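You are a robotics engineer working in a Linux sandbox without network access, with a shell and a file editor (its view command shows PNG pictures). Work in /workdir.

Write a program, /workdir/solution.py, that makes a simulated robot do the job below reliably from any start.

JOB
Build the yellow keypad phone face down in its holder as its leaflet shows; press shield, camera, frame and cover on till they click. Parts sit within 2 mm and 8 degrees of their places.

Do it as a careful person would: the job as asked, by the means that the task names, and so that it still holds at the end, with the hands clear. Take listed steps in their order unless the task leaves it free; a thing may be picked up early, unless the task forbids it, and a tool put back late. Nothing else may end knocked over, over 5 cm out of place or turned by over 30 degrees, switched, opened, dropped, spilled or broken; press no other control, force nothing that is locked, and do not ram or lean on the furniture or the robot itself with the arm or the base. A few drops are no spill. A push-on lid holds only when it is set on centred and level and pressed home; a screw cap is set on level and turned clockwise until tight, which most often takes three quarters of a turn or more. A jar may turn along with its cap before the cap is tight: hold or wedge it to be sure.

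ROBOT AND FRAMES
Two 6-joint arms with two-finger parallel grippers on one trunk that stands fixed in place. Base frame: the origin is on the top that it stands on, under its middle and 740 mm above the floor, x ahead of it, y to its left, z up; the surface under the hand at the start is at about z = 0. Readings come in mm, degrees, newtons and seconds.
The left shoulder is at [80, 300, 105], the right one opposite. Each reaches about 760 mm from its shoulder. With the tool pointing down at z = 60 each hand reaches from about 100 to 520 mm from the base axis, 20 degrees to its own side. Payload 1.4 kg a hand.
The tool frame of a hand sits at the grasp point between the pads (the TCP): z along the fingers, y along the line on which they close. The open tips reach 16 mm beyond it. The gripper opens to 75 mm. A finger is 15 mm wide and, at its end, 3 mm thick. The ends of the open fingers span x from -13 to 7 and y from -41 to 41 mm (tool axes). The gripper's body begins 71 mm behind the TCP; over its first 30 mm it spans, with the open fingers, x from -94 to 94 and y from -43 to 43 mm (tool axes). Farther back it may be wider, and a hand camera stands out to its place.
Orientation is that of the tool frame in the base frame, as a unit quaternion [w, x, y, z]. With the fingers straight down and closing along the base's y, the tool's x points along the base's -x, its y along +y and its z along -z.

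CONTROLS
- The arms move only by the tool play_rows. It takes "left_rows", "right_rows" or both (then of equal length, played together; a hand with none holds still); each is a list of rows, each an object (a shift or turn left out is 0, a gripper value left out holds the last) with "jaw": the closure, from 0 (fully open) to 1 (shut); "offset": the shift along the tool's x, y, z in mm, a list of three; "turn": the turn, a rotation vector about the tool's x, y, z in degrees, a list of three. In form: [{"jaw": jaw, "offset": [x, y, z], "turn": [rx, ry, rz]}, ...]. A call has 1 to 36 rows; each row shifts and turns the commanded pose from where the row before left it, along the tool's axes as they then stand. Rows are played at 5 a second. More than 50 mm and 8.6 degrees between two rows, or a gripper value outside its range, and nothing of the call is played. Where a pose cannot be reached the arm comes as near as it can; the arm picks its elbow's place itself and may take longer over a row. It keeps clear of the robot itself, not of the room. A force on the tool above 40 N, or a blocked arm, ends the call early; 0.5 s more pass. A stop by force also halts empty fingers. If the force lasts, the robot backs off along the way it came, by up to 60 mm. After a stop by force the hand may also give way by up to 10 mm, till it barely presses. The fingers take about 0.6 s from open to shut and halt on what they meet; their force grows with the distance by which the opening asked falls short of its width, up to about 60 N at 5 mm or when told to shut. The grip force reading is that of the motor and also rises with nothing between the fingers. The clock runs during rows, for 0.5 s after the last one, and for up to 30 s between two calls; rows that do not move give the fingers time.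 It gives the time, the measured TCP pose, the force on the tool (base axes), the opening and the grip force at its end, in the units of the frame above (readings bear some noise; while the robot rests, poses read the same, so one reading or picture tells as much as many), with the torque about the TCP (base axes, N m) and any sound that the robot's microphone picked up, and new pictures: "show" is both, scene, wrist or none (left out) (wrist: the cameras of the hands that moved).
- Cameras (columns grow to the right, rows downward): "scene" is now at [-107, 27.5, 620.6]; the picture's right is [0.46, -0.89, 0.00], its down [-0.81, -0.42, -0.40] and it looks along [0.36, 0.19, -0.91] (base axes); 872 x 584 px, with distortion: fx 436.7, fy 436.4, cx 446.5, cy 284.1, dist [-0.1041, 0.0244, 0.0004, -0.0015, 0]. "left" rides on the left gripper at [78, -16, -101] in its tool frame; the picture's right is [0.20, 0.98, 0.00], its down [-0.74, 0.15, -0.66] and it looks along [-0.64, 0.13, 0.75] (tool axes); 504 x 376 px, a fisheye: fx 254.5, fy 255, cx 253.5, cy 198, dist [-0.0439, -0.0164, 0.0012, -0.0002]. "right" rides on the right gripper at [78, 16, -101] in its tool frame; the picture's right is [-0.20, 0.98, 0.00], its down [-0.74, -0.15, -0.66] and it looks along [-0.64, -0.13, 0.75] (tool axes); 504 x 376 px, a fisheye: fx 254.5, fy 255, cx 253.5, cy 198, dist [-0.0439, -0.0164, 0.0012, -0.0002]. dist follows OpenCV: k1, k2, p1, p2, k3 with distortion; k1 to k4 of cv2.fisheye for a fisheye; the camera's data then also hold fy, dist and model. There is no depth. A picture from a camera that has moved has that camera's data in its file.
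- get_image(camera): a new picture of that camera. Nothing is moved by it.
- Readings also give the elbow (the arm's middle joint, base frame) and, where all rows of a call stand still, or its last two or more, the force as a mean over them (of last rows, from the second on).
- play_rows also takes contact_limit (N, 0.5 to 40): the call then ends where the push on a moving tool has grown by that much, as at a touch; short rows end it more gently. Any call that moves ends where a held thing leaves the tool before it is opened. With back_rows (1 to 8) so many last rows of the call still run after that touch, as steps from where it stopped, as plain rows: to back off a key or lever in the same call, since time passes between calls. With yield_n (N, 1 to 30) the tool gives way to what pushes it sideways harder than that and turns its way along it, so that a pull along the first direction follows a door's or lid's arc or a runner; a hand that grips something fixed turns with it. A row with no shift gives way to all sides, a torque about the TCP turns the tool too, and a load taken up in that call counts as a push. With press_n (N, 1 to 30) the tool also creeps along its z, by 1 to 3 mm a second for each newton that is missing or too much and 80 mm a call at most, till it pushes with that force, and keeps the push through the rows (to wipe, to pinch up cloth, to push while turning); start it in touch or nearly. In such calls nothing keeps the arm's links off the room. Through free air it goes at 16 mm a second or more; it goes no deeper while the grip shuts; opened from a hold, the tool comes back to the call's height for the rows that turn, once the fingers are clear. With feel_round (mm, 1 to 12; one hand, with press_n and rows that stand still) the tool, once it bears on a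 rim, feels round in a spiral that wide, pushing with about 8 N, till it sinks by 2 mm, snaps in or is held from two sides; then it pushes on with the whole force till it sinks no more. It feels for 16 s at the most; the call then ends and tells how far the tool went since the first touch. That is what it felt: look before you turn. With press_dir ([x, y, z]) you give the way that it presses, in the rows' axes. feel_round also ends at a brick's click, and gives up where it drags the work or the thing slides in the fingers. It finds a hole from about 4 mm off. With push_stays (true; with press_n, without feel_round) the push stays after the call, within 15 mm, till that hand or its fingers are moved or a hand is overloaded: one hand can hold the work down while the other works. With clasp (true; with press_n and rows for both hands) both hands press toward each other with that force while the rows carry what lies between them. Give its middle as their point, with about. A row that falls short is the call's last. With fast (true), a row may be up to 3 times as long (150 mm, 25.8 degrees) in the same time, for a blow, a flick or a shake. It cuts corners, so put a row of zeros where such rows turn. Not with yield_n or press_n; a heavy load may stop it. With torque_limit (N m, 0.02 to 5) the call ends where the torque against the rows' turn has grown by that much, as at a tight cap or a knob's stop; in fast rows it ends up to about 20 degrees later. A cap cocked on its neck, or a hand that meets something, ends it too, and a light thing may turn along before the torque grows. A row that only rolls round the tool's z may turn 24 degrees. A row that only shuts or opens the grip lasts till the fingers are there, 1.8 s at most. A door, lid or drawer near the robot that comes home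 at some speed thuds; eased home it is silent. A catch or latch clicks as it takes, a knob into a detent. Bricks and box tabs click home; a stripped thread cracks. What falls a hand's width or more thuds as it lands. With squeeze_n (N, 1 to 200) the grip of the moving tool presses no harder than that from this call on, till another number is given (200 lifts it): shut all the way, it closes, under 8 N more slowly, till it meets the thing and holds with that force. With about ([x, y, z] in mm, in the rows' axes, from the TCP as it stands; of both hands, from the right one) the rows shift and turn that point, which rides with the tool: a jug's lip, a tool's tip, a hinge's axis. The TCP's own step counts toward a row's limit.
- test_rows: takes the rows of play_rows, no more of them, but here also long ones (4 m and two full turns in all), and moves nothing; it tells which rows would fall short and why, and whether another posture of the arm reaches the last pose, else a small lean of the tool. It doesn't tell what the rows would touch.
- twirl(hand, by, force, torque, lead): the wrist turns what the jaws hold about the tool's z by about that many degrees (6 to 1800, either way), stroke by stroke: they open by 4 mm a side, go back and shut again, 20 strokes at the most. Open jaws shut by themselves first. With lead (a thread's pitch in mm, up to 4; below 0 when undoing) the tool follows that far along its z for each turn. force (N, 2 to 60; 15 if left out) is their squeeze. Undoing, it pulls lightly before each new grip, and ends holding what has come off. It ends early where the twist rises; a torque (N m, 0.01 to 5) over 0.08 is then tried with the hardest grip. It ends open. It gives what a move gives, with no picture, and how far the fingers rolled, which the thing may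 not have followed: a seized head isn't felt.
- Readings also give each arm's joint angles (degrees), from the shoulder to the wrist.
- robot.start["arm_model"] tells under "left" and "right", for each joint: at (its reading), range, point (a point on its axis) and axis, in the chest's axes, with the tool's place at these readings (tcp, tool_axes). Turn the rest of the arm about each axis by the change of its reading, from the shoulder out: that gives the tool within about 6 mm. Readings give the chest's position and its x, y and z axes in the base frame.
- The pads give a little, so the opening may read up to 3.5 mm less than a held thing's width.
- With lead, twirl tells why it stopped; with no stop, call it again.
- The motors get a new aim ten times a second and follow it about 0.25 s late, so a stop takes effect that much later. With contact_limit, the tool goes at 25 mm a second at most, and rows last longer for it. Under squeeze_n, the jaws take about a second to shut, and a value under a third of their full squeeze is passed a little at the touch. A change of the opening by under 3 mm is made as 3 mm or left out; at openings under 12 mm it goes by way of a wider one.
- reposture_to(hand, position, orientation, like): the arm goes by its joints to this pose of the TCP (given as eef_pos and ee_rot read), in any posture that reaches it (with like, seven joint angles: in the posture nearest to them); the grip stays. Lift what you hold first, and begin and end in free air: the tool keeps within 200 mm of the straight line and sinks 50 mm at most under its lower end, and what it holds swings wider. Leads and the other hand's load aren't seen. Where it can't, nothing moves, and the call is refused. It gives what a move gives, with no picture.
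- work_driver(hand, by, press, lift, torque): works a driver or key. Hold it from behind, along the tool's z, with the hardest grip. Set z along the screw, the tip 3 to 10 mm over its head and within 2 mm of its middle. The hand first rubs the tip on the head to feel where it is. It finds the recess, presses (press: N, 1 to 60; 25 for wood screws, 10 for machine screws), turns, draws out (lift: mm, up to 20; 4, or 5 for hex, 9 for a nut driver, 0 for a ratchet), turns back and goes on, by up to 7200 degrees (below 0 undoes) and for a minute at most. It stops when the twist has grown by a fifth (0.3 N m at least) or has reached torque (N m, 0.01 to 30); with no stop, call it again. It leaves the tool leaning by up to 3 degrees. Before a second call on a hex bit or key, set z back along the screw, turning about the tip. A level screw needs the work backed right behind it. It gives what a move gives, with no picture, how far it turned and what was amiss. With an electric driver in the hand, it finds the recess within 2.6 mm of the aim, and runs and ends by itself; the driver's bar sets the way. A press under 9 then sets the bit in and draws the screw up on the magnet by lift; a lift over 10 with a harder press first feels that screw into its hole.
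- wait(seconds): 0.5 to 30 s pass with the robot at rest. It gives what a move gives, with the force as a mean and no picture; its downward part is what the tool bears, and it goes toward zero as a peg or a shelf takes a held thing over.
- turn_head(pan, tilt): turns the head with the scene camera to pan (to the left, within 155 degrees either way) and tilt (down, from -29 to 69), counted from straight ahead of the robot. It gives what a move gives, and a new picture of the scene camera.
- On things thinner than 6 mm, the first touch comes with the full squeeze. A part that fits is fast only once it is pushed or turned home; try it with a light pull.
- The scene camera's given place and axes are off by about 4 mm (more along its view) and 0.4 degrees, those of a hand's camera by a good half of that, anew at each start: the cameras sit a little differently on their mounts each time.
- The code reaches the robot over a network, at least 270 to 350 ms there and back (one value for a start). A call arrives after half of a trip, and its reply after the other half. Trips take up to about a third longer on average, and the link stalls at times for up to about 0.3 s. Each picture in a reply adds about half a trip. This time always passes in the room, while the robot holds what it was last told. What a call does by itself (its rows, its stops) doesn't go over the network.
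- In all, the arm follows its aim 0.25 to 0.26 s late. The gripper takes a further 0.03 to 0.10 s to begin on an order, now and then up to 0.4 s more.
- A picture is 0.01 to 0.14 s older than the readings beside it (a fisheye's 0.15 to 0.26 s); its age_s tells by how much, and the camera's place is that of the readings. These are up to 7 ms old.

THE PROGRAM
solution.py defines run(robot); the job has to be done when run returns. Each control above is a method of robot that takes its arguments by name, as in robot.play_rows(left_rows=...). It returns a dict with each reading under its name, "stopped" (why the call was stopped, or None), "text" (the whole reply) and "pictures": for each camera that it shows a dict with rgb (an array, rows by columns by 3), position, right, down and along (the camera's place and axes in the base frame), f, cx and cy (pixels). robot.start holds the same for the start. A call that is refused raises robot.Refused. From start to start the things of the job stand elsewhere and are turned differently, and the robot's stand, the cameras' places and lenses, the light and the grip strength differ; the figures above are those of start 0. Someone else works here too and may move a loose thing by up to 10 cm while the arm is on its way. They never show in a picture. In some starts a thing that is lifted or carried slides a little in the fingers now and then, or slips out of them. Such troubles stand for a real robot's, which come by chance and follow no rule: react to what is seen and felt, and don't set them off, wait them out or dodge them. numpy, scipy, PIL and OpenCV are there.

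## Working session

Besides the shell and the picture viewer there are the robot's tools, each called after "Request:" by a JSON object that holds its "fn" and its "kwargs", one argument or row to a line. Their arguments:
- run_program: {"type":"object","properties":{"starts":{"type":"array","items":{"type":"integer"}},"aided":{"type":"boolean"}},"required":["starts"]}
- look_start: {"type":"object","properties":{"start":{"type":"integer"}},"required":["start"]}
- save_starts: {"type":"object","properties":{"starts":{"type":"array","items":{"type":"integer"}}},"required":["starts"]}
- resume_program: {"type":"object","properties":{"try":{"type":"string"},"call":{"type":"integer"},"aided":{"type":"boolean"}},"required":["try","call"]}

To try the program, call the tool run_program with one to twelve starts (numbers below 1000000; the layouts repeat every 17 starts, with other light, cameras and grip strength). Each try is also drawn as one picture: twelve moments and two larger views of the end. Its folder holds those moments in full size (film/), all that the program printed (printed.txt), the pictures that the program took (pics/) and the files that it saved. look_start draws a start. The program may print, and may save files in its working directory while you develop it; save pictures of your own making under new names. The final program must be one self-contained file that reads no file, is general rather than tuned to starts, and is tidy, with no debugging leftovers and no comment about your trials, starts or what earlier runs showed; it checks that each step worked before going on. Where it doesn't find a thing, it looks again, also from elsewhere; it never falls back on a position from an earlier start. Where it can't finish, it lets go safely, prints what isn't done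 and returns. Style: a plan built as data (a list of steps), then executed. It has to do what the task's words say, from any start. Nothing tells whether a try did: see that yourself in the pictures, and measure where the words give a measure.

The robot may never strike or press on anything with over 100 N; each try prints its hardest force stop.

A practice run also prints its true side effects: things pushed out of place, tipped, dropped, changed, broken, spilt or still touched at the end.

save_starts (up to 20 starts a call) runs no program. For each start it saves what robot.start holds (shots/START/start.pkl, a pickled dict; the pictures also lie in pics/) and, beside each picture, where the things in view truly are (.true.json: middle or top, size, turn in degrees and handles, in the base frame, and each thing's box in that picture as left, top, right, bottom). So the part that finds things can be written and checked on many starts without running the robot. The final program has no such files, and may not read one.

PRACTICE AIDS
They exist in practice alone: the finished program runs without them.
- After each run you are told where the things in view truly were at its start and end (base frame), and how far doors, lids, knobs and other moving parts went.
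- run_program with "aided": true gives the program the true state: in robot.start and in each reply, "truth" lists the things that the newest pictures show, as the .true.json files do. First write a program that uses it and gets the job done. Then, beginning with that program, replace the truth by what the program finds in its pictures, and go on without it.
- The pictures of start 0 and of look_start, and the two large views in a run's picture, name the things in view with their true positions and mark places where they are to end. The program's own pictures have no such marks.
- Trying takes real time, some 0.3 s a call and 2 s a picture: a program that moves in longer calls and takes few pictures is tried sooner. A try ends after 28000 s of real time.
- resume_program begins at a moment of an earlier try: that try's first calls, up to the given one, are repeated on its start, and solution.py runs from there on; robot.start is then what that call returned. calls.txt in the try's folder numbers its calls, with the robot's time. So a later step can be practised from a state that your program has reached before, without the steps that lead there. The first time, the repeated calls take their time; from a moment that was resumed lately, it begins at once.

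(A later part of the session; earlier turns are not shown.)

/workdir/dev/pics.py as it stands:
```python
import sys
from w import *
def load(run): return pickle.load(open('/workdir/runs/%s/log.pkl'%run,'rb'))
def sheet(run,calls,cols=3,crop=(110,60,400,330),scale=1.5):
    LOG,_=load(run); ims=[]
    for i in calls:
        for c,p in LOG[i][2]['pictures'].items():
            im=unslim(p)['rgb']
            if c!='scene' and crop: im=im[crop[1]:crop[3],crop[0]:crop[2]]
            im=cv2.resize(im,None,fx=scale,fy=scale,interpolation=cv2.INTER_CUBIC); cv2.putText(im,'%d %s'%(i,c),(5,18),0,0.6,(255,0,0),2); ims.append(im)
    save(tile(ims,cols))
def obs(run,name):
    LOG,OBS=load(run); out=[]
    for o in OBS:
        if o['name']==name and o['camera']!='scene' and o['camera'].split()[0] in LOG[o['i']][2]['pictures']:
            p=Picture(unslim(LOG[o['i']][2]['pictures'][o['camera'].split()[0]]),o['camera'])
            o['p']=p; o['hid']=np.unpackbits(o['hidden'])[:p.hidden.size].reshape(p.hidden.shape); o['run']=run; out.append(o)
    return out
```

```bash
cd /workdir/dev; (time timeout 500 python hy.py 035,029,034 lamp,motor) 2>&1 | tail -70
```

```text
029_start22 371 motor true t0 mf 0.33 level [0.94 0.83 0.84] best x+ diff [-0.01 -0.04 -0.02]
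029_start22 371 lamp true t0 mf 0.68 level [0.95 0.84 0.75] best x- diff [-0.05 -0.05 -0.11]
029_start23 256 motor true t5 mf 1.86 level [0.94 0.83 0.84] best x- diff [-0.01 -0.02 -0.  ]
029_start23 283 motor true t0 mf 0.38 level [0.95 0.86 0.86] best x+ diff [-0.   -0.01 -0.01]
029_start23 327 lamp true t0 mf 0.69 level [0.97 0.85 0.72] best y+ diff [-0.02 -0.02  0.01]
029_start23 413 motor true t0 mf 0.34 level [0.94 0.81 0.82] best x+ diff [-0.01 -0.02 -0.01]
029_start23 413 lamp true t0 mf 0.59 level [0.95 0.8  0.67] best x- diff [-0.06 -0.02 -0.05]
029_start24 248 motor true t0 mf 1.43 level [0.93 0.73 0.9 ] best x+ diff [-0.01 -0.03 -0.01]
029_start24 360 motor true t0 mf 0.91 level [0.93 0.75 0.89] best x+ diff [-0.   -0.02 -0.03]
029_start24 427 lamp true t0 mf 0.55 level [0.96 0.86 0.87] best x- diff [-0.02 -0.04 -0.05]
029_start26 286 motor true t0 mf 0.49 level [0.94 0.84 0.83] best x+ diff [-0.01 -0.04  0.01]
029_start26 322 lamp true t0 mf 0.25 level [0.97 0.86 0.7 ] best x+ diff [-0.02  0.    0.03]
029_start26 384 motor true t0 mf 0.33 level [0.93 0.79 0.82] best x+ diff [-0.01 -0.03 -0.  ]
029_start26 384 lamp true t0 mf 0.32 level [0.95 0.83 0.66] best y+ diff [-0.07 -0.03 -0.07]
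029_start27 260 motor true t4 mf 0.85 level [0.93 0.79 0.87] best x- diff [ 0.   -0.01  0.01]
029_start27 358 lamp true t0 mf 0.19 level [0.95 0.84 0.71] best x- diff [-0.02 -0.01 -0.06]
029_start27 427 motor true t0 mf -0.37 level [0.94 0.85 0.82] best x+ diff [-0.02 -0.06 -0.01]
029_start27 427 lamp true t0 mf 0.26 level [0.93 0.84 0.81] best y- diff [-0.04 -0.05 -0.02]
029_start28 266 motor true t0 mf 1.68 level [0.93 0.84 0.82] best x+ diff [ 0.   -0.01 -0.  ]
029_start28 309 motor true t0 mf 1.66 level [0.93 0.83 0.83] best x+ diff [ 0.   -0.02 -0.01]
029_start28 325 motor true t0 mf 0.50 level [0.93 0.83 0.77] best x+ diff [-0.01 -0.04  0.  ]
029_start28 354 lamp true t0 mf 1.01 level [0.96 0.88 0.64] best x+ diff [-0.03 -0.04  0.03]
029_start28 386 lamp true t0 mf 1.07 level [0.8  0.59 0.56] best x- diff [-0.03 -0.07 -0.05]
029_start28 451 motor true t0 mf 0.44 level [0.93 0.85 0.8 ] best x+ diff [-0.01 -0.03 -0.02]
029_start28 451 lamp true t0 mf 0.17 level [0.95 0.83 0.7 ] best y- diff [-0.07 -0.09 -0.03]
029_start29 288 motor true t0 mf 0.55 level [0.94 0.83 0.87] best x- diff [-0.01 -0.02 -0.02]
029_start29 311 lamp true t0 mf 0.54 level [0.97 0.86 0.71] best y- diff [-0.03 -0.02  0.  ]
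034_start30 259 motor true t0 mf -0.04 level [0.95 0.83 0.87] best x+ diff [-0.01 -0.02 -0.06]
034_start30 285 lamp true t0 mf -0.02 level [0.96 0.85 0.85] best x- diff [-0.01 -0.   -0.06]
034_start30 340 motor true t0 mf -0.04 level [0.94 0.8  0.83] best x+ diff [-0.01 -0.04 -0.04]
034_start30 340 lamp true t0 mf 0.83 level [0.93 0.81 0.76] best y+ diff [-0.04 -0.07 -0.04]
034_start33 315 motor true t0 mf -0.12 level [0.95 0.88 0.84] best x+ diff [-0.   -0.01 -0.  ]
034_start33 339 lamp true t0 mf -0.22 level [0.96 0.87 0.71] best x- diff [-0.02 -0.04 -0.02]
034_start35 271 motor true t0 mf -0.07 level [0.94 0.85 0.84] best x+ diff [-0.01 -0.03 -0.01]
034_start35 366 lamp true t0 mf 0.66 level [0.97 0.87 0.77] best x+ diff [-0.03 -0.04  0.  ]
034_start35 409 motor true t0 mf -0.34 level [0.93 0.84 0.84] best x+ diff [-0.01 -0.03 -0.02]
034_start35 409 lamp true t0 mf 0.15 level [0.95 0.86 0.76] best y- diff [-0.06 -0.08 -0.03]
034_start36 252 motor true t4 mf 0.47 level [0.96 0.87 0.88] best x- diff [-0.   -0.   -0.01]
034_start36 277 lamp true t0 mf 0.08 level [0.97 0.86 0.78] best x+ diff [-0.02 -0.01 -0.02]
034_start36 387 motor true t0 mf -0.79 level [0.95 0.86 0.85] best x+ diff [-0.01 -0.04 -0.03]
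034_start36 387 lamp true t0 mf -0.43 level [0.95 0.83 0.72] best y- diff [-0.06 -0.06 -0.02]
034_start41 273 motor true t0 mf 0.32 level [0.92 0.78 0.87] best x- diff [-0.01 -0.04 -0.02]
034_start41 346 lamp true t0 mf 0.38 level [0.96 0.86 0.82] best y+ diff [-0.04 -0.05 -0.04]
034_start41 395 motor true t0 mf -0.13 level [0.94 0.82 0.83] best x+ diff [-0.01 -0.04 -0.01]
034_start41 395 lamp true t0 mf 0.15 level [0.95 0.86 0.74] best y+ diff [-0.06 -0.1  -0.06]
034_start42 263 motor true t4 mf 0.47 level [0.94 0.83 0.85] best x- diff [-0.   -0.01  0.01]
034_start42 309 lamp true t0 mf -0.38 level [0.97 0.87 0.76] best x- diff [-0.03 -0.03 -0.02]
034_start42 350 motor true t0 mf -0.09 level [0.95 0.85 0.83] best x+ diff [-0.01 -0.04 -0.01]
034_start42 350 lamp true t0 mf -0.24 level [0.95 0.86 0.76] best y+ diff [-0.07 -0.06 -0.05]
034_start46 268 motor true t0 mf -0.22 level [0.95 0.87 0.83] best x+ diff [-0.01 -0.02 -0.01]
034_start46 295 lamp true t0 mf -0.24 level [0.97 0.85 0.67] best y- diff [-0.02  0.    0.03]
034_start46 340 motor true t0 mf -0.44 level [0.94 0.86 0.85] best x+ diff [-0.01 -0.04 -0.02]
034_start46 340 lamp true t0 mf -0.27 level [0.95 0.83 0.7 ] best x+ diff [-0.07 -0.05 -0.03]
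035_start1 159 motor true t4 mf 0.73 level [0.94 0.85 0.82] best x- diff [-0.01 -0.01 -0.01]
035_start13 140 motor true t18 mf 1.03 level [0.93 0.8  0.84] best y+ diff [ 0.03  0.05 -0.01]
035_start13 150 motor true t18 mf 1.19 level [0.91 0.77 0.84] best y+ diff [ 0.03  0.07 -0.  ]
035_start13 162 motor true t18 mf 0.41 level [0.91 0.75 0.83] best y+ diff [0.03 0.07 0.01]
035_start3 127 motor true t7 mf 0.13 level [0.92 0.79 0.83] best x+ diff [-0.01 -0.02 -0.  ]
035_start4 176 motor true t5 mf 1.69 level [0.93 0.82 0.83] best x- diff [0.   0.01 0.01]
035_start4 187 motor true t0 mf 0.42 level [0.95 0.86 0.83] best x+ diff [-0.01 -0.03  0.01]
035_start7 116 motor true t8 mf 4.59 level [0.8  0.56 0.62] best x- diff [0.14 0.25 0.2 ]
035_start7 130 motor true t8 mf 4.32 level [0.82 0.61 0.57] best x- diff [0.12 0.19 0.21]
035_start7 144 motor true t8 mf 4.34 level [0.82 0.6  0.64] best x- diff [0.12 0.2  0.17]
035_start9 146 motor true t3 mf 2.34 level [0.94 0.85 0.79] best x- diff [-0.   -0.01  0.02]
035_start9 161 motor true t8 mf 2.68 level [0.92 0.8  0.79] best x- diff [0.02 0.03 0.02]
035_start9 174 motor true t8 mf 2.58 level [0.89 0.73 0.77] best x- diff [0.03 0.03 0.02]

real	0m22.598s
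user	0m36.093s
sys	0m2.217s
```

```bash
cd /workdir/dev; sed -n 150,242p src/e_things.py; (time timeout 500 python hy.py 035,029,034 speaker,earpiece,sim) 2>&1 | awk '{print $1,$2,$3,$5,$7,$(NF-5),$(NF-4),$(NF-3),$(NF-2),$(NF-1),$NF}' | sort -k3,3 -s | tail -120
```

```text
    """The look of a part that stands on a long side, with its top facing -y."""
    (body, _, _, colour), *marks = moved(look, 0, 0, 0, 90 * (np.ptp(look[0][0][:, 0]) < length - 2))
    prisms = box(0, 0, np.ptp(body[:, 0]), thickness + 0.4, 0, np.ptp(body[:, 1]), (*colour[:3], 0.9))
    for outline, _, _, colour in marks:
        (x, z), (width, span) = outline.mean(0) + (0, height / 2), np.ptp(outline, axis=0) * (1 if len(outline) == 4 else 0.9)
        prisms += panel(x, -thickness / 2 - 0.2, width, z - span / 2, z + span / 2, (*colour[:3], 0.9))
    return prisms


def overturned_look(look):
    """The look of a part that lies upside down."""
    outline, low, high, colour = look[0]
    return [(outline, min(low, 0.8), high, colour)]


@dataclass
class Part:
    size: tuple             # width, length and height of what the fingers take hold of
    look: list
    tips: tuple             # least and greatest height of the finger ends over its underside when it is held
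    grips: str = "x"        # the axes along which the fingers may close to put it in its seat, best first
    rack: str = None        # the rack that has a slot for it
    slot: tuple = None
    host: str = None        # what it goes into
    seat: tuple = None
    depth: float = 1.6      # how high over its seat it is when it, or the fingers, meet the guides
    play: float = 0.5       # how far it can shift in its seat
    room: float = 75.0      # the most that the fingers may open round it in its seat
    proud: float = 0.0      # how high it sits until it has clicked
    same: int = 360         # the least turn after which it is the same again
    squeeze: float = 20.0
    give: float = 3.5       # the most that the pads give in a sound grip: they give more on a bare corner
    card: bool = False      # so light and thin that one finger alone would flick it away
    spots: tuple = ()       # where to press it home

    @property
    def tiny(self):
        """Whether it is narrower than a finger, and hardly covers enough pixels to show its height."""
        return min(self.size[:2]) < 10


RACK_TOP = 13.0
BIG, SMALL = "housing rack", "small rack"
PARTS = {
    "shell": Part((56, 134, 4.8), shell_look(), (0.5, 2.8), "x", BIG, (129.2, 0.3), "holder", (0, 0, 22), 2.5, play=1.0),
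    "earpiece": Part((16, 8, 3.7), earpiece_look(), (0.8, 2.2), "x", SMALL, (42.1, -111.8), "shell", (0, 55.9, 1.6), room=23, same=180),
    "keypad": Part((45, 47, 5.3), keypad_look(), (1.8, 3.6), "y", SMALL, (-35.2, -90.1), "shell", (0, -31.9, 0.2), room=56),
    "display": Part((42, 52, 3.6), display_look(), (0.0, 1.9), "x", SMALL, (-35.2, -7.9), "shell", (0, 21.1, 1.6), room=45.5),
    "board": Part((48, 125, 1.3), board_look(), (-1.5, -0.2), "x", BIG, (43, 0.3), "shell", (0, -0.1, 6.15), 2.5),
    "camera": Part((9, 9, 3.6), camera_look(), (0.8, 2.1), "x", SMALL, (42.1, -36.8), "board", (0, 53.2, 1.1), room=15, proud=1.1, same=90,
                   spots=((0, 0, 3.9),)),
    "shield": Part((26, 18, 3.6), shield_look(), (0.0, 1.8), "yx", SMALL, (42.1, -76), "board", (7, 33.2, 1.2), proud=1.2, same=180,
                   spots=((0, 0, 3.6),)),
    "motor": Part((7, 15, 4.2), motor_look(), (0.8, 2.4), "xy", SMALL, (42.1, 38.5), "board", (-16, 33.1, 1.1), same=180),
    "lamp": Part((8, 8, 3.5), lamp_look(), (0.6, 1.9), "x", SMALL, (42.1, 0.3), "board", (-16, 53.2, 1.1), room=15, same=90),
    "sim": Part((25, 15, 0.8), sim_look(), (-3.0, -1.8), "yx", SMALL, (42.1, 116.6), "board", (0, -10, 1.1), 3.0,
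                squeeze=12, give=1.1, card=True),
    "speaker": Part((22, 15, 4), speaker_look(), (0.3, 2.2), "yx", SMALL, (42.1, 78.6), "board", (2, -52, 1.1), same=180),
    "frame": Part((56, 134, 5), frame_look(), (0.5, 2.8), "x", BIG, (-43.4, 0.2), "shell", (0, -0.1, 4.3), 2.0, proud=1.0,
                  spots=((0, 26, 8.9), (0, -44, 8.9))),
    "battery": Part((38, 56, 4.9), battery_look(), (0.3, 2.8), "x", SMALL, (-35.2, 78.6), "frame", (0, -9, 4.9), 3.3),
    "cover": Part((56, 134, 7), cover_look(), (1.0, 4.0), "x", BIG, (-129.4, 0.2), "frame", (0, 0, 5.0), 3.0, proud=1.2,
                  spots=((0, 0, 7), (0, 40, 7), (0, -40, 7))),
}
SIDE, OVER = " on its side", " upside down"
for small in ("earpiece", "camera", "shield", "motor", "lamp", "speaker"):
    level = PARTS[small]
    standing = max(level.size[:2]), level.size[2], min(level.size[:2])
    long_axes = "".join(axis for axis, size in zip("xy", level.size) if size == standing[0])
    PARTS[small + SIDE] = Part(standing, standing_look(level.look, *standing), standing[2] / 2 + np.array([-1.5, 0.5]))
    PARTS[small + OVER] = Part(level.size, overturned_look(level.look), level.tips, long_axes, same=level.same)
LOOKS = {name: part.look for name, part in PARTS.items()}
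LOOKS.update({"holder": holder_look(), BIG: housing_rack_look(), SMALL: small_rack_look()})
FIXTURES = ("holder", BIG, SMALL)
RACK_HALVES = {BIG: [(85, 0, 0), (-85, 0, 0)], SMALL: [(0, -65, 0), (0, 65, 0)]}

# A finger's cross-sections: height over its end, near and far edge, inner and outer face.
FINGER_SECTIONS = np.array([(1.8, -6.4, 4.6, 0, 2.6), (4.8, -6.3, 7.5, 0, 3.35), (9.8, -6.2, 12.2, 0.1, 4.3),
                            (17.8, -6.2, 19.6, 0.3, 5.6), (29.8, -6.4, 30, 0.9, 7.8), (43.8, -6.4, 41.5, 1.7, 13.7),
                            (57.8, -6, 52, 2.7, 21), (73.8, -6, 52, 2.7, 27)])
PALM = np.array([(x, y, z) for x in (10, 45) for y in (-52, 52) for z in (70, 125)], float)


def finger_section(height, width, side):
    """The corners of one finger's cross-section, in the hand's frame."""
    near, far, inner, outer = (np.interp(height, FINGER_SECTIONS[:, 0], column) for column in FINGER_SECTIONS.T[1:])
    corners = np.array([(near, inner), (far, inner), (far, outer), (near, outer)]) + (0, width / 2)
    return (corners * (1, side))[::side]


def fingers_look(width):
    return [(finger_section(height + 0.5, width, side), height, height + 1, (42, 42, 43, 1))
            for side in (-1, 1) for height in FINGER_SECTIONS[0, 0] + np.arange(50)]
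029_start29 147 earpiece t0 0.36 best y- diff [-0.01 -0.03 -0.01]
034_start30 60 earpiece t0 -0.19 y- diff [-0. -0.02 -0. ]
034_start30 124 earpiece t0 0.10 y+ diff [-0. -0.03 0. ]
034_start32 92 earpiece t17 1.74 x- diff [ 0.01 0.03 -0.01]
034_start32 141 earpiece t0 -0.24 best y- diff [-0. -0.02 0.01]
034_start33 70 earpiece t0 -0.34 best y- diff [-0. -0.01 -0.01]
034_start33 182 earpiece t0 0.02 y+ diff [-0.01 -0.07 0. ]
034_start35 73 earpiece t0 -0.60 best y- diff [-0. 0. -0.01]
034_start35 165 earpiece t0 -0.37 best y+ diff [-0.01 -0.02 0.02]
034_start36 59 earpiece t0 -0.63 best y+ diff [-0. -0.04 -0.01]
034_start36 130 earpiece t0 0.44 best y+ diff [-0. -0.02 0.02]
034_start41 65 earpiece t0 -0.70 best y- diff [-0.01 -0.02 -0.01]
034_start41 120 earpiece t0 0.11 best y+ diff [-0. -0.05 -0.02]
034_start42 75 earpiece t0 -0.54 best y- diff [-0. -0.01 0.01]
034_start42 144 earpiece t0 -0.29 y+ diff [-0.01 -0.04 0. ]
034_start46 75 earpiece t0 -0.43 y- diff [-0. -0.02 -0. ]
034_start46 158 earpiece t0 -0.68 best y+ diff [-0.01 -0.06 -0.01]
029_start20 319 sim t0 0.21 best y+ diff [-0.01 -0.03 -0.04]
029_start20 339 sim t0 0.21 y+ diff [-0.01 -0.03 0. ]
029_start22 348 sim t0 0.23 best y+ diff [-0.01 -0.03 -0.08]
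029_start22 371 sim t0 0.25 best y+ diff [-0.01 -0.02 -0.04]
029_start23 367 sim t0 0.16 best y+ diff [-0.01 -0.04 -0.05]
029_start23 413 sim t0 0.27 best y+ diff [-0.01 -0.03 -0.03]
029_start26 358 sim t0 0.32 best y+ diff [-0.01 -0.04 -0.07]
029_start26 384 sim t0 0.22 best y+ diff [-0.01 -0.04 -0.02]
029_start27 404 sim t0 -0.01 best y+ diff [-0.01 -0.02 -0.05]
029_start27 427 sim t0 0.11 best y+ diff [-0.01 -0. -0.01]
029_start28 404 sim t0 0.35 best y+ diff [-0.01 -0.04 -0.05]
029_start28 451 sim t0 0.52 best y- diff [-0.01 -0.01 -0.01]
029_start29 344 sim t6 3.45 best x- diff [0.15 0.31 0.22]
029_start29 355 sim t6 3.39 best x- diff [0.13 0.31 0.17]
029_start29 366 sim t6 3.26 best x- diff [0.07 0.18 0.09]
029_start29 384 sim t7 3.82 best x- diff [0.19 0.35 0.24]
029_start29 397 sim t7 2.86 best x- diff [0.04 0.13 0.05]
029_start29 408 sim t7 3.03 best x- diff [0.04 0.12 0.05]
029_start29 421 sim t7 2.92 best x- diff [0.04 0.13 0.05]
029_start29 432 sim t7 2.90 best x- diff [0.03 0.08 0.04]
029_start29 443 sim t7 2.88 best x- diff [0.03 0.1 0.06]
029_start29 458 sim t7 2.85 best x- diff [0.05 0.14 0.09]
029_start29 469 sim t7 2.98 best x- diff [0.04 0.12 0.06]
029_start29 480 sim t7 2.95 best x- diff [0.05 0.12 0.07]
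029_start29 493 sim t8 3.69 best y+ diff [0.07 0.22 0.07]
034_start30 314 sim t0 -0.04 best y+ diff [-0.01 -0.02 -0.01]
034_start30 340 sim t0 0.23 best y+ diff [-0.01 -0.02 -0.01]
034_start33 385 sim t6 1.78 best x- diff [0.01 0.09 0.05]
034_start33 396 sim t6 1.76 best x- diff [0.01 0.08 0.04]
034_start33 407 sim t6 1.70 best x- diff [0.01 0.09 0.05]
034_start33 418 sim t6 1.82 best x- diff [0.01 0.1 0.05]
034_start33 429 sim t6 1.76 best x- diff [0.01 0.07 0.03]
034_start33 440 sim t6 1.81 best x- diff [0.01 0.08 0.06]
034_start33 451 sim t6 1.76 best x- diff [0.01 0.11 0.05]
034_start33 462 sim t6 1.80 best x- diff [0.01 0.11 0.04]
034_start33 473 sim t6 1.79 best x- diff [0.01 0.07 0.04]
034_start33 484 sim t6 1.93 best x- diff [0.01 0.1 0.04]
034_start33 495 sim t6 1.73 best x- diff [0.01 0.1 0.05]
034_start33 506 sim t6 1.75 best x- diff [0.01 0.1 0.04]
034_start33 517 sim t6 1.80 best x- diff [0.01 0.08 0.04]
034_start35 391 sim t0 0.16 best y+ diff [-0.01 -0.04 -0.04]
034_start35 409 sim t0 0.24 best y+ diff [-0.01 -0.03 -0.01]
034_start36 331 sim t0 0.06 y+ diff [-0.01 -0.01 0. ]
034_start36 387 sim t0 0.49 best y+ diff [-0.01 -0.02 -0.03]
034_start41 372 sim t0 0.13 best y+ diff [-0.01 -0.03 -0.08]
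034_start41 395 sim t0 0.15 best y+ diff [-0.01 -0.03 -0.05]
034_start42 330 sim t0 0.23 y+ diff [-0.01 -0.03 -0.1 ]
034_start42 350 sim t0 0.25 best y+ diff [-0.01 -0.03 -0.06]
034_start46 318 sim t0 0.12 best y- diff [-0.01 -0.02 -0.02]
034_start46 340 sim t0 0.17 best y+ diff [-0.01 -0.04 -0.07]
035_start1 102 sim t4 6.62 best y+ diff [0.1 0.2 0.42]
035_start1 116 sim t4 4.22 best y+ diff [0.34 0.85 0.68]
035_start1 130 sim t4 2.08 best y+ diff [0.04 0.1 0.04]
035_start13 89 sim t4 1.85 y- diff [ 0. 0.01 -0.01]
035_start13 101 sim t4 1.22 y- diff [ 0.01 0.01 -0.01]
035_start13 113 sim t4 1.18 best y- diff [0.01 0.01 0.01]
035_start3 99 sim t7 3.67 best x- diff [0.2 0.36 0.23]
035_start3 111 sim t0 0.17 best y+ diff [-0.01 -0.04 -0.06]
035_start4 116 sim t5 8.65 x- diff [ 0.07 0. -0.01]
035_start4 129 sim t4 7.86 best x- diff [0.01 0.01 0.01]
035_start4 142 sim t4 6.64 best x- diff [-0.02 0. 0.02]
035_start7 84 sim t4 1.84 best y- diff [0. 0.02 0.04]
035_start7 97 sim t0 0.01 best y+ diff [-0.01 -0.04 -0.07]
035_start9 98 sim t6 3.06 x+ diff [0.06 0.07 0.1 ]
035_start9 113 sim t6 2.33 best x+ diff [0.04 0.04 0.04]
035_start9 127 sim t0 -0.02 best y- diff [-0.01 -0.01 -0.01]
029_start20 336 speaker t0 0.83 best y+ diff [-0.01 -0.01 -0.01]
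029_start20 339 speaker t0 0.38 x+ diff [-0. 0.01 -0. ]
029_start22 368 speaker t0 0.10 best y+ diff [-0.01 -0.01 -0.01]
029_start22 371 speaker t0 0.24 best x+ diff [-0.01 -0.01 -0.02]
029_start23 410 speaker t0 0.47 best y+ diff [-0.01 -0.01 -0.01]
029_start23 413 speaker t0 0.32 best x+ diff [-0.01 -0.01 0.01]
029_start26 381 speaker t0 0.35 best y+ diff [-0.01 -0.01 -0.01]
029_start26 384 speaker t0 0.20 best x+ diff [-0.01 -0.01 -0.05]
029_start27 424 speaker t0 0.72 best x- diff [-0.01 -0.01 -0.04]
029_start27 427 speaker t0 0.38 best x+ diff [-0.01 -0.01 -0.01]
029_start28 448 speaker t0 0.95 best y+ diff [-0. -0.01 -0.01]
029_start28 451 speaker t0 0.85 best x+ diff [-0. -0.01 -0.02]
034_start30 337 speaker t0 0.87 y+ diff [-0.01 -0.01 0. ]
034_start30 340 speaker t0 0.49 x- diff [-0. -0.01 0. ]
034_start35 406 speaker t0 0.21 best y+ diff [-0.01 -0.01 -0.02]
034_start35 409 speaker t0 0.29 best y+ diff [-0.01 -0.01 -0.01]
034_start36 366 speaker t0 1.33 best y- diff [-0.01 -0.01 -0.02]
034_start36 384 speaker t0 1.16 best x- diff [-0.01 -0.01 -0.02]
034_start36 387 speaker t0 0.59 best x- diff [-0. -0.01 0.01]
034_start41 392 speaker t0 0.25 best x- diff [-0.01 -0.01 -0.01]
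034_start41 395 speaker t0 0.64 x+ diff [-0.01 -0.01 0. ]
034_start42 347 speaker t0 0.57 best x- diff [-0.01 -0.01 -0.04]
034_start42 350 speaker t0 0.26 best y+ diff [-0. -0.01 -0.01]
034_start46 337 speaker t0 0.40 best y+ diff [-0.01 -0.01 -0.02]
034_start46 340 speaker t0 0.47 best y- diff [-0. -0.01 -0.02]
035_start1 182 speaker t6 6.55 best y- diff [0.1 0.04 0.04]
035_start1 195 speaker t5 2.29 best y- diff [0.01 0.01 0.02]
035_start1 208 speaker t5 2.22 best y- diff [0.01 0.01 0.03]
035_start13 183 speaker t0 0.34 best x- diff [-0.01 -0.01 -0.03]
035_start3 143 speaker t8 2.91 best x- diff [0.02 0.04 0.08]
035_start3 156 speaker t7 2.22 best x- diff [0.02 0.03 0.01]
035_start3 169 speaker t0 0.62 best x- diff [-0.01 -0.01 -0.01]
035_start4 204 speaker t0 0.35 y+ diff [-0.01 -0.01 0. ]
035_start7 178 speaker t0 0.50 x- diff [-0.01 -0.01 -0. ]
035_start9 199 speaker t8 2.48 best x- diff [0.03 0.04 0.03]
035_start9 212 speaker t8 2.39 best x- diff [0.03 0.03 0.05]
035_start9 225 speaker t8 2.63 best x- diff [0.02 0.03 0.03]awk: cmd. line:1: (FILENAME=- FNR=136) fatal: attempt to access field -5
```

```bash
cd /workdir/dev; cat src/k_moves.py; grep -hE "drag|TRIAL|RESULT" /workdir/runs/035_start{1,3,4}/lines.txt | grep -v "shell\|board" | cut -c1-220 | head -90
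```

```text
# ---------------------------------------------------------------- planning how to move a part

MOST_ROLL = 125.0
EASY = 30.0         # the cost up to which a move is not worth bettering
HOP = 12.0          # the cost of setting a part down on its way
# Points of the gripper's body and of the fingers' upper edges, in the hand's frame.
BODY = np.array([(x, y, 89.0) for x in (-94, -70, 60, 77, 94) for y in np.linspace(-35, 35, 5)]
                + [(x, y, z) for x, z in ((41.5, 44), (47, 51), (52, 58), (52, 74)) for y in (-30, -20, -10, 10, 20, 30)])


@dataclass
class Berth:
    """A place where a part can be set down: its seat, or somewhere to take hold of it anew."""
    host: str
    place: np.ndarray
    seat: bool = False
    tip: float = 0.0        # by how much the part is tipped over as it is set down
    cost: float = 0.0


@dataclass
class Grasp:
    hold: np.ndarray        # the hand's pose in the part's frame
    kind: tuple             # the axis along which the fingers close, which way round the hand is, and how it leans
    opening: float
    least: float            # the least opening at which the shut fingers hold the part soundly
    clearance: float        # how far the hand could go down from there
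    final: bool             # whether it will do for seating or tipping the part
    cost: float


@dataclass
class Move:
    name: str
    hand: Hand
    grasp: Grasp
    berth: Berth
    cost: float = 0.0


def hold_for(part, axis, yaw, pitch, shift, tips):
    """The hand's pose in a part's frame, with the pads' touching patch at `shift` from the middle of its sides."""
    lean = np.radians(abs(pitch))
    patch = min(5.5, 0.5 * min(part.size[2] - tips, 3.0) / max(np.tan(lean), 1e-3))
    middle = flat(0, 0, tips + patch * np.sin(lean), yaw - 90 * axis) @ hand_pose((shift, 0, 0), 0, pitch)
    return middle @ pose((6.4 - patch if pitch >= 0 else patch - 4.6, 0, 0))


def landing(name, hold, tip):
    """How a held part leans as it is set down on a rack: tipped on purpose, or else so far that the hand need not lean."""
    pitch = np.degrees(np.arcsin(hold[2, 0]))
    if tip:
        lean = turn("x" if name.endswith(SIDE) else hold[:3, 1], -tip)
    else:
        lean = turn(hold[:3, 1], pitch - np.clip(pitch, -5, 30))
    return pose((0, 0, -(underside(name) @ lean[2]).min() - min(0.0, lean[2, 2]) * PARTS[name].size[2]), lean)


@functools.cache
def finger_sweep(width, opening):
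    """Points of the space through which the fingers shut from an opening to a width, in the hand's frame."""
    points = []
    for height in (0, 1.5, 3, 5, 8, 12, 18, 26, 36):
        (near, _), _, (far, outer), _ = finger_section(height, opening, 1)
        x, y = np.meshgrid(*(np.linspace(a, b, 2 + int((b - a) / 2)) for a, b in ((near, far), (width / 2 + 1, outer))))
        points += [np.c_[x.ravel(), side * y.ravel(), np.full(x.size, height)] for side in (-1, 1)]
    return np.vstack(points)


class Planner:
    """Chooses the hand, the grasp and the place to go to for a part that is on the map."""

    def __init__(self, bench, name, misses=None, without=None):
        self.bench, self.world, self.name, self.part, self.misses = bench, bench.world, name, PARTS[name], misses or Counter()
        self.relief = Relief(bench.world, name, without)
        corners = np.vstack([carry(self.world.pose(fixture), np.pad(LOOKS[fixture][0][0], ((0, 0), (0, 1)))) for fixture in FIXTURES])
        self.span = corners[:, 1].min(), corners[:, 1].max()

    def plan(self, final=True):
        """A move straight to a goal if that is easy, or else to a place from which it is; None if there is none."""
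        source = self.world.pose(self.name)
        direct = self.best(source, self.goals(self.spaces())) if final else None
        if direct and direct.cost < EASY * (1 if self.part.host else 3):
            return direct
        return min(filter(None, (direct, self.best(source, self.stages()))), key=lambda move: move.cost, default=None)

    def clearing(self, move):
        """A move that takes away a neighbour which makes this move hard or rules it out, or None."""
        here = self.world.pose(self.name)[:3, 3]
        for name in PARTS:
            if name != self.name and self.world.parents.get(name, "holder") in (None, BIG, SMALL):
                if np.linalg.norm(self.world.pose(name)[:3, 3] - here) < radius_of(name) + radius_of(self.name) + 12:
                    freed, planner = Planner(self.bench, self.name, self.misses, name).plan(), Planner(self.bench, name)
                    if freed and (move is None or freed.cost < move.cost - 25):
                        berths = [berth for berth in planner.stages() if np.linalg.norm(self.place_of(berth)[:3, 3] - here) > 45]
                        return planner.best(self.world.pose(name), berths)
        return None

    def goals(self, spaces):
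        """The part's seats; or, if it is not the right way up, free places where it is tipped one face further."""
        part = self.part
        if part.host:
            return [Berth(part.host, flat(*part.seat, spin), True) for spin in range(0, 360, part.same)]
        balance = np.degrees(np.arctan2(min(part.size[:2]), part.size[2]))
        tips = [45] if self.name.endswith(SIDE) else [tip for tip in range(95, 60, -5) if tip > balance + 5]
        return [Berth(space.host, space.place, tip=tip, cost=1.5 * (tips[0] - tip)) for space in spaces for tip in tips]

    def spaces(self):
        """Free places on the racks."""
        part, small, berths = self.part, radius_of(self.name) < 35, []
        for other in filter(lambda other: other.rack, PARTS.values()):
            spare = min(np.subtract(other.size, part.size)[:2])
            if other.rack == BIG or small and (other is part or spare > (10 if part.tips[0] >= 0 else -4)):
                spot = (*other.slot, 6 if small and other.rack == BIG else RACK_TOP)
                berths += [Berth(other.rack, flat(*spot, yaw)) for yaw in range(0, 360, 45 if small and other.size[0] > 30 else 180)]
        return [berth for berth in berths if self.relief.gaps(self.place_of(berth), underside(self.name, -3)).min() > -1.5]

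    def stages(self):
        """Free places on the racks, each with the cost of going on from there to a goal."""
        berths = self.spaces()
        for berth in berths:
            onward = self.best(self.place_of(berth), self.goals([berth]), easy=True)
            berth.cost = HOP + (onward.cost if onward else 200)
        return berths

    def place_of(self, berth):
        return self.world.pose(berth.host) @ berth.place

    def grasps(self, source, easy):
        """The grasps whose fingers keep clear of everything round a part that lies in this pose."""
        part, missed = self.part, 0 if easy else min(sum(self.misses.values()), 2)
        tips, give = np.mean(part.tips) - 0.5 * missed * (part.tips[1] < 0), min(part.give + 0.3 * missed, 3.5)
        pitches = range(0, 26, 5) if easy and part.host else range(-45, 61, 5)
        for axis in range(2 if part.size[1] < OPEN - 8 else 1):
            width, scale = part.size[axis], max(1.0, part.size[1 - axis] / 20)
            sweeps = [(width + margin, finger_sweep(width, width + margin)) for margin in (12, 6, 3.5)]
            rank = part.grips.find("xy"[axis])
            for yaw, pitch, shift in itertools.product((90, 270), pitches, (0,) if easy else (0, 2, -2, 4, -4)):
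                hold = hold_for(part, axis, yaw, pitch, shift * scale, tips)
                for tight, (opening, sweep) in enumerate(sweeps):
                    clearance = self.relief.gaps(source @ hold, sweep).min()
                    lift = max(0.0, 0.3 - clearance)
                    if tips + lift < max(part.size[2] - 0.7, 0.45):
                        plain = abs(shift * scale) <= 2 and tips + lift < part.tips[1] + 0.3 and abs(pitch) <= 35
                        kind = axis, yaw, int(pitch / 25)
                        cost = (abs(pitch) + 3 * (pitch < 0) + 8 * max(rank, 0) + 3 * abs(shift) + 6 * tight + 10 * lift
                                + 20 * self.misses[kind] * (not easy))
                        final = rank >= 0 and (plain or not part.host)
                        yield Grasp(raised(hold, lift), kind, opening, width - give, clearance + lift, final, cost)
                    if lift == 0:
                        break

    def awkwardness(self, hand, place):
        """What a pose of the hand costs: for the wrist's roll, the arm's reach, and the gripper low over unknown ground."""
        roll = abs(wrap(yaw_of(place) - hand.bearing(place[:3, 3])))
        if roll > MOST_ROLL or self.relief.gaps(place, BODY).min() < 3:
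            return np.inf
        x, y, z = carry(place, [(-90, 0, 100), (90, 0, 95), (52, 0, 58)]).T
        outside = np.max([0 * y, self.span[0] - y, y - self.span[1], (x - FAR + 35) * (z < 60)], axis=0)
        risk = (outside[:2] * np.interp(z[:2], (60, 100), (0.7, 0.25))).max() + min(outside[2], 50) * np.interp(z[2], (10, 45), (1.5, 0))
        return 0.02 * roll + 0.01 * hand.distance(place[:3, 3]) + hand.stretch(place) + risk

    def best(self, source, berths, easy=False):
        """The cheapest move from a pose to one of some berths. With `easy`, only the plainest grasps are tried."""
        targets, options = [self.place_of(berth) for berth in berths], []
        seat, tips = any(berth.seat for berth in berths), {berth.tip for berth in berths}
        for grasp in self.grasps(source, easy):
            holds = {tip: grasp.hold if seat else landing(self.name, grasp.hold, tip) @ grasp.hold for tip in tips}
            holds = {tip: hold for tip, hold in holds.items() if hold[2, 2] > 0.5 and (grasp.final or not (seat or tip))}
            for hand in self.bench.hands if holds else []:
                cost = grasp.cost + self.awkwardness(hand, source @ grasp.hold)
                options += [(cost + berth.cost, grasp, hand, berth, target @ holds[berth.tip])
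                            for berth, target in zip(berths, targets) if berth.tip in holds and cost < np.inf]
        best, reaches = None, {}
        for cost, grasp, hand, berth, end in sorted(options, key=lambda option: option[0]):
            if best and cost >= best.cost:
                break
            key, width = (id(grasp), hand), self.part.size[grasp.kind[0]]
            cost += self.awkwardness(hand, end) if reaches.get(key, True) else np.inf
            if cost < (best.cost if best else np.inf):
                reaches[key] = key in reaches or self.bench.reaches(hand, source @ grasp.hold)
                room = seat or self.relief.gaps(end, finger_sweep(width, width + 8)).min() > -1.0
                if reaches[key] and room and self.bench.reaches(hand, end):
                    best = Move(self.name, hand, grasp, berth, cost)
        return best
[99] TRIAL sim offset -1.67 0.35 grip (0, 90, 0)
[102] RESULT sim [-4.02 -0.59  0.91  0.72  3.57 -0.88] misfit 6.62 3 [[334.0, -26.0, 30.0], [29.0, 32.0], -90.0, 4]
[108]   drag 1.00 [-0.58  4.02] [ 0.28 -0.58] 30.74 [-1.6, -0.7, 4.2] [[334.0, -26.0, 30.0], [29.0, 31.0], -90.0, 4]
[109]   drag 2.00 [-0.58  4.02] [ 0.95 -1.59] 30.34 [0.1, 0.4, 4.9] [[334.0, -26.0, 30.0], [29.0, 31.0], -90.0, 4]
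[110]   drag 3.00 [-0.58  4.02] [ 0.71 -2.61] 30.58 [-2.0, -0.6, 4.1] [[334.0, -26.0, 30.0], [29.0, 31.0], -91.0, 4]
[111]   drag 4.00 [-0.58  4.02] [ 0.62 -5.04] 30.28 [-2.0, 1.1, 4.2] [[334.0, -28.0, 30.0], [29.0, 31.0], -90.0, 4]
[116] RESULT sim [-2.75 -0.6   0.86  0.54  3.27 -0.69] misfit 4.22 3 [[334.0, -28.0, 30.0], [29.0, 32.0], -90.0, 4]
[121]   drag 1.00 [-0.6   2.75] [ 0.6  -0.43] 30.49 [-0.5, -0.4, 4.5] [[334.0, -28.0, 30.0], [29.0, 31.0], -90.0, 4]
[122]   drag 2.00 [-0.6   2.75] [ 0.93 -1.69] 30.21 [-0.5, 1.3, 6.1] [[334.0, -28.0, 30.0], [29.0, 31.0], -90.0, 4]
[123]   drag 3.00 [-0.6   2.75] [ 0.76 -2.01] 30.14 [-0.9, 2.2, 5.6] [[334.0, -28.0, 30.0], [29.0, 31.0], -90.0, 4]
[124]   drag 4.00 [-0.6   2.75] [ 0.85 -2.69] 30.30 [-0.9, 2.0, 5.9] [[334.0, -28.0, 30.0], [29.0, 31.0], -90.0, 4]
[125]   drag 5.00 [-0.6   2.75] [ 1.14 -4.49] 30.30 [0.4, 4.6, 5.8] [[334.0, -29.0, 30.0], [29.0, 31.0], -91.0, 4]
[130] RESULT sim [-1.3  -0.23  0.76  1.56  3.47 -1.23] misfit 2.08 3 [[334.0, -29.0, 30.0], [29.0, 31.0], -91.0, 4]
[137]   drag 1.00 [-0.23  1.3 ] [ 0.44 -0.36] 30.57 [-0.7, 1.1, 5.3] [[334.0, -29.0, 30.0], [29.0, 31.0], -91.0, 4]
[138]   drag 2.00 [-0.23  1.3 ] [ 0.59 -1.2 ] 30.58 [-2.0, 0.9, 3.9] [[334.0, -29.0, 30.0], [29.0, 31.0], -91.0, 4]
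[139]   drag 3.00 [-0.23  1.3 ] [ 0.74 -1.77] 30.52 [0.0, 2.5, 5.7] [[334.0, -29.0, 30.0], [29.0, 31.0], -91.0, 4]
[140]   drag 4.00 [-0.23  1.3 ] [ 0.87 -2.39] 30.38 [-1.5, 2.3, 6.2] [[334.0, -29.0, 30.0], [29.0, 31.0], -91.0, 4]
[156] TRIAL motor offset 0.73 -1.22 grip (0, 90, 0)
[159] RESULT motor [ 0.52 -0.45  0.64 -1.97 -3.63 -0.67] misfit 0.73 3 [[377.0, -15.0, 32.0], [29.0, 35.0], -90.0, 4]
[179] TRIAL speaker offset 2.05 -0.43 grip (0, 90, 0)
[182] RESULT speaker [ 4.11 -1.43  1.29 -0.65 -3.73  2.11] misfit 6.55 3 [[291.0, -36.0, 33.0], [29.0, 36.0], -90.0, 6]
[186]   drag 1.00 [-1.41 -4.12] [-0.19  0.83] 35.39 [-1.4, -3.2, 3.2] [[291.0, -36.0, 32.0], [29.0, 36.0], -90.0, 6]
[187]   drag 2.00 [-1.41 -4.12] [-0.33  1.17] 35.20 [-1.2, -1.0, 4.9] [[291.0, -36.0, 32.0], [29.0, 36.0], -90.0, 6]
[188]   drag 3.00 [-1.41 -4.12] [-0.43  1.44] 35.02 [-1.1, -3.6, 3.8] [[291.0, -36.0, 32.0], [29.0, 36.0], -90.0, 6]
[189]   drag 4.00 [-1.41 -4.12] [-0.14  1.9 ] 34.97 [-0.6, -2.7, 2.6] [[291.0, -35.0, 32.0], [29.0, 36.0], -90.0, 6]
[190]   drag 5.00 [-1.41 -4.12] [1.2  5.33] 34.56 [-2.3, -3.3, 3.0] [[292.0, -33.0, 32.0], [29.0, 35.0], -90.0, 5]
[195] RESULT speaker [ 1.69 -0.33  1.09  0.44 -2.94  1.45] misfit 2.29 3 [[292.0, -33.0, 32.0], [29.0, 36.0], -90.0, 5]
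[199]   drag 1.00 [-0.32 -1.69] [-0.54  0.68] 34.82 [-1.7, -1.0, 3.4] [[292.0, -33.0, 32.0], [29.0, 35.0], -90.0, 5]
[200]   drag 2.00 [-0.32 -1.69] [-0.9   1.32] 34.81 [-2.2, -3.6, 3.2] [[292.0, -33.0, 32.0], [29.0, 35.0], -90.0, 5]
[201]   drag 3.00 [-0.32 -1.69] [-0.85  1.57] 34.73 [-0.4, -2.3, 3.6] [[292.0, -33.0, 32.0], [29.0, 35.0], -90.0, 5]
[202]   drag 4.00 [-0.32 -1.69] [-1.13  1.91] 34.58 [-2.2, -3.3, 3.4] [[292.0, -33.0, 32.0], [29.0, 35.0], -90.0, 5]
[203]   drag 5.00 [-0.32 -1.69] [-0.16  4.4 ] 34.48 [-3.0, -3.7, 2.4] [[292.0, -33.0, 32.0], [29.0, 35.0], -90.0, 5]
[208] RESULT speaker [ 1.68 -0.29  1.08  0.33 -2.64  1.17] misfit 2.22 3 [[292.0, -33.0, 32.0], [29.0, 36.0], -90.0, 5]
[212]   drag 1.00 [-0.28 -1.68] [-0.56  0.63] 34.91 [-0.1, -0.7, 4.5] [[292.0, -33.0, 32.0], [29.0, 35.0], -90.0, 5]
[213]   drag 2.00 [-0.28 -1.68] [-0.98  1.14] 35.05 [-1.1, -2.5, 4.0] [[292.0, -33.0, 32.0], [29.0, 35.0], -90.0, 5]
[214]   drag 3.00 [-0.28 -1.68] [-1.25  1.87] 34.75 [1.1, -1.8, 4.6] [[292.0, -33.0, 32.0], [29.0, 35.0], -90.0, 5]
[215]   drag 4.00 [-0.28 -1.68] [-1.19  2.01] 34.67 [-1.6, -4.3, 2.6] [[292.0, -33.0, 32.0], [29.0, 35.0], -90.0, 5]
[216]   drag 5.00 [-0.28 -1.68] [-1.06  2.28] 34.62 [-1.1, -4.2, 3.4] [[292.0, -33.0, 32.0], [29.0, 35.0], -90.0, 5]
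[96] TRIAL sim offset -1.09 -0.80 grip (1, 270, 0)
[99] RESULT sim [ 0.07 -2.49  0.64 -4.89  0.84  3.52] misfit 3.67 3 [[333.0, -130.0, 30.0], [29.0, 32.0], -87.0, 7]
[103]   drag 1.00 [-2.49 -0.06] [ 0.47 -0.47] 30.44 [-1.2, -0.2, 3.3] [[333.0, -130.0, 30.0], [29.0, 31.0], -87.0, 6]
[104]   drag 2.00 [-2.49 -0.06] [ 0.98 -0.72] 30.47 [-2.7, -1.1, 3.6] [[333.0, -130.0, 30.0], [29.0, 31.0], -87.0, 6]
[105]   drag 3.00 [-2.49 -0.06] [ 1.36 -0.89] 30.33 [-3.7, -0.9, 3.5] [[333.0, -130.0, 30.0], [29.0, 31.0], -87.0, 6]
[106]   drag 4.00 [-2.49 -0.06] [8.77 1.43] 29.37 [-1.9, 0.1, 3.2] [[336.0, -130.0, 29.0], [29.0, 30.0], -90.0, 0]
[111] RESULT sim [-0.35  0.54 -0.04  1.48  0.44 -0.06] misfit 0.17 3 [[336.0, -130.0, 29.0], [29.0, 30.0], -90.0, 0]
[124] TRIAL motor offset 0.38 1.36 grip (0, 90, 0)
[127] RESULT motor [-0.09  0.13  0.51 -0.91 -0.91 -0.38] misfit 0.13 3 [[379.0, -114.0, 32.0], [29.0, 35.0], -91.0, 7]
[140] TRIAL speaker offset 0.01 -1.54 grip (0, 90, 0)
[143] RESULT speaker [-0.29 -2.44  1.08 -6.44  0.71  2.51] misfit 2.91 3 [[291.0, -132.0, 32.0], [29.0, 36.0], -90.0, 8]
[147]   drag 1.00 [-2.44  0.3 ] [ 0.67 -0.56] 34.82 [-1.9, -0.3, 4.1] [[291.0, -132.0, 32.0], [29.0, 36.0], -90.0, 8]
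[148]   drag 2.00 [-2.44  0.3 ] [ 1.05 -0.94] 34.73 [-3.2, -0.2, 4.1] [[291.0, -132.0, 32.0], [29.0, 36.0], -90.0, 8]
[149]   drag 3.00 [-2.44  0.3 ] [ 1.39 -1.16] 34.77 [-1.9, 1.0, 4.3] [[291.0, -132.0, 32.0], [29.0, 36.0], -90.0, 8]
[150]   drag 4.00 [-2.44  0.3 ] [ 2.5  -1.67] 34.43 [-3.1, -0.2, 4.2] [[292.0, -132.0, 32.0], [29.0, 35.0], -90.0, 8]
[151]   drag 5.00 [-2.44  0.3 ] [ 3.21 -1.78] 34.60 [-4.1, 0.2, 3.1] [[293.0, -132.0, 32.0], [29.0, 35.0], -90.0, 7]
[156] RESULT speaker [ 0.23 -0.99  0.99 -6.84  0.29  1.31] misfit 2.22 3 [[292.0, -132.0, 32.0], [29.0, 36.0], -90.0, 7]
[161]   drag 1.00 [-0.99 -0.22] [0.18 0.16] 34.69 [-1.8, -1.9, 4.1] [[292.0, -132.0, 32.0], [29.0, 35.0], -90.0, 7]
[162]   drag 2.00 [-0.99 -0.22] [ 0.67 -0.26] 34.60 [-2.3, -1.9, 4.2] [[292.0, -132.0, 32.0], [29.0, 35.0], -90.0, 7]
[163]   drag 3.00 [-0.99 -0.22] [ 1.06 -0.49] 34.64 [-3.0, -1.2, 3.3] [[293.0, -132.0, 32.0], [29.0, 35.0], -90.0, 7]
[164]   drag 4.00 [-0.99 -0.22] [4.84 1.46] 33.47 [-3.1, -0.5, 1.5] [[294.0, -132.0, 31.0], [29.0, 34.0], -90.0, 0]
[169] RESULT speaker [-0.14  0.42  0.25 -1.66  0.33  2.04] misfit 0.62 3 [[294.0, -132.0, 31.0], [29.0, 34.0], -90.0, 0]
[113] TRIAL sim offset -1.28 -1.14 grip (0, 90, 0)
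[116] RESULT sim [-5.08 -1.89  1.08 -0.68  3.6  -0.87] misfit 8.65 3 [[333.0, -26.0, 31.0], [29.0, 32.0], -91.0, 5]
[120]   drag 1.00 [-1.87  5.09] [ 0.55 -0.34] 30.49 [0.3, 1.0, 4.4] [[333.0, -26.0, 30.0], [29.0, 32.0], -91.0, 5]
[121]   drag 2.00 [-1.87  5.09] [ 0.85 -1.08] 30.23 [-0.9, 0.6, 5.6] [[333.0, -26.0, 30.0], [29.0, 32.0], -91.0, 5]
[122]   drag 3.00 [-1.87  5.09] [ 0.96 -1.73] 30.00 [-0.9, 1.7, 5.3] [[333.0, -26.0, 30.0], [29.0, 32.0], -91.0, 5]
[123]   drag 4.00 [-1.87  5.09] [ 0.94 -2.71] 30.10 [-1.2, 1.6, 7.1] [[333.0, -26.0, 30.0], [29.0, 32.0], -91.0, 5]
[124]   drag 5.00 [-1.87  5.09] [ 1.09 -3.97] 30.22 [-0.9, 2.3, 4.3] [[333.0, -26.0, 30.0], [29.0, 32.0], -91.0, 4]
[129] RESULT sim [-4.66 -1.6   0.97 -0.22  3.27 -0.94] misfit 7.86 3 [[333.0, -26.0, 30.0], [29.0, 32.0], -91.0, 4]
[133]   drag 1.00 [-1.58  4.67] [ 0.35 -0.47] 30.55 [0.3, 1.7, 5.0] [[333.0, -26.0, 30.0], [29.0, 32.0], -91.0, 4]
[134]   drag 2.00 [-1.58  4.67] [ 0.65 -1.46] 30.30 [0.6, 2.3, 6.0] [[333.0, -26.0, 30.0], [29.0, 32.0], -91.0, 4]
[135]   drag 3.00 [-1.58  4.67] [ 0.89 -2.05] 30.26 [0.0, 1.9, 6.5] [[333.0, -26.0, 30.0], [29.0, 32.0], -91.0, 4]
[136]   drag 4.00 [-1.58  4.67] [ 0.56 -3.03] 30.18 [-2.4, 0.6, 4.0] [[333.0, -26.0, 30.0], [29.0, 32.0], -91.0, 4]
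[137]   drag 5.00 [-1.58  4.67] [ 2.22 -6.96] 30.07 [-2.4, 0.0, 3.9] [[333.0, -27.0, 30.0], [29.0, 32.0], -91.0, 4]
[142] RESULT sim [-4.02 -1.32  0.96 -0.14  3.29 -1.15] misfit 6.64 3 [[333.0, -27.0, 30.0], [29.0, 32.0], -91.0, 4]
[148]   drag 1.00 [-1.31  4.03] [ 0.54 -0.89] 30.55 [-1.3, -0.1, 3.5] [[333.0, -27.0, 30.0], [29.0, 32.0], -91.0, 4]
[149]   drag 2.00 [-1.31  4.03] [ 0.69 -1.46] 30.48 [-0.3, 1.4, 5.1] [[333.0, -27.0, 30.0], [29.0, 32.0], -91.0, 4]
[150]   drag 3.00 [-1.31  4.03] [ 0.65 -2.34] 30.35 [-2.4, 0.6, 3.4] [[333.0, -27.0, 30.0], [29.0, 32.0], -91.0, 4]
[151]   drag 4.00 [-1.31  4.03] [ 3.23 -7.28] 30.32 [-1.2, 0.9, 2.2] [[334.0, -27.0, 30.0], [29.0, 31.0], -91.0, 4]
[173] TRIAL motor offset -1.48 -0.47 grip (0, 90, 0)
[176] RESULT motor [ 0.05 -0.43  0.86 -3.46 -8.52 -2.38] misfit 1.69 3 [[378.0, -13.0, 32.0], [29.0, 35.0], -91.0, 5]
[180]   drag 1.00 [-0.43 -0.05] [ 0.48 -0.61] 35.21 [-0.4, -0.7, 5.2] [[378.0, -13.0, 32.0], [29.0, 35.0], -91.0, 5]
[181]   drag 2.00 [-0.43 -0.05] [ 1.16 -1.3 ] 35.01 [-3.2, -1.5, 5.2] [[378.0, -13.0, 32.0], [29.0, 35.0], -91.0, 5]
[182]   drag 3.00 [-0.43 -0.05] [ 1.62 -1.37] 35.04 [-2.9, -1.7, 4.4] [[378.0, -13.0, 32.0], [29.0, 35.0], -91.0, 5]
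[187] RESULT motor [ 0.38 -0.36  0.22 -1.71 -8.69 -0.45] misfit 0.42 3 [[378.0, -14.0, 31.0], [29.0, 34.0], -91.0, 0]
[201] TRIAL speaker offset 1.78 -0.31 grip (0, 90, 0)
[204] RESULT speaker [ 0.02  0.11  0.11 -1.08 -0.39  3.01] misfit 0.35 3 [[293.0, -33.0, 31.0], [29.0, 34.0], -89.0, 0]
```

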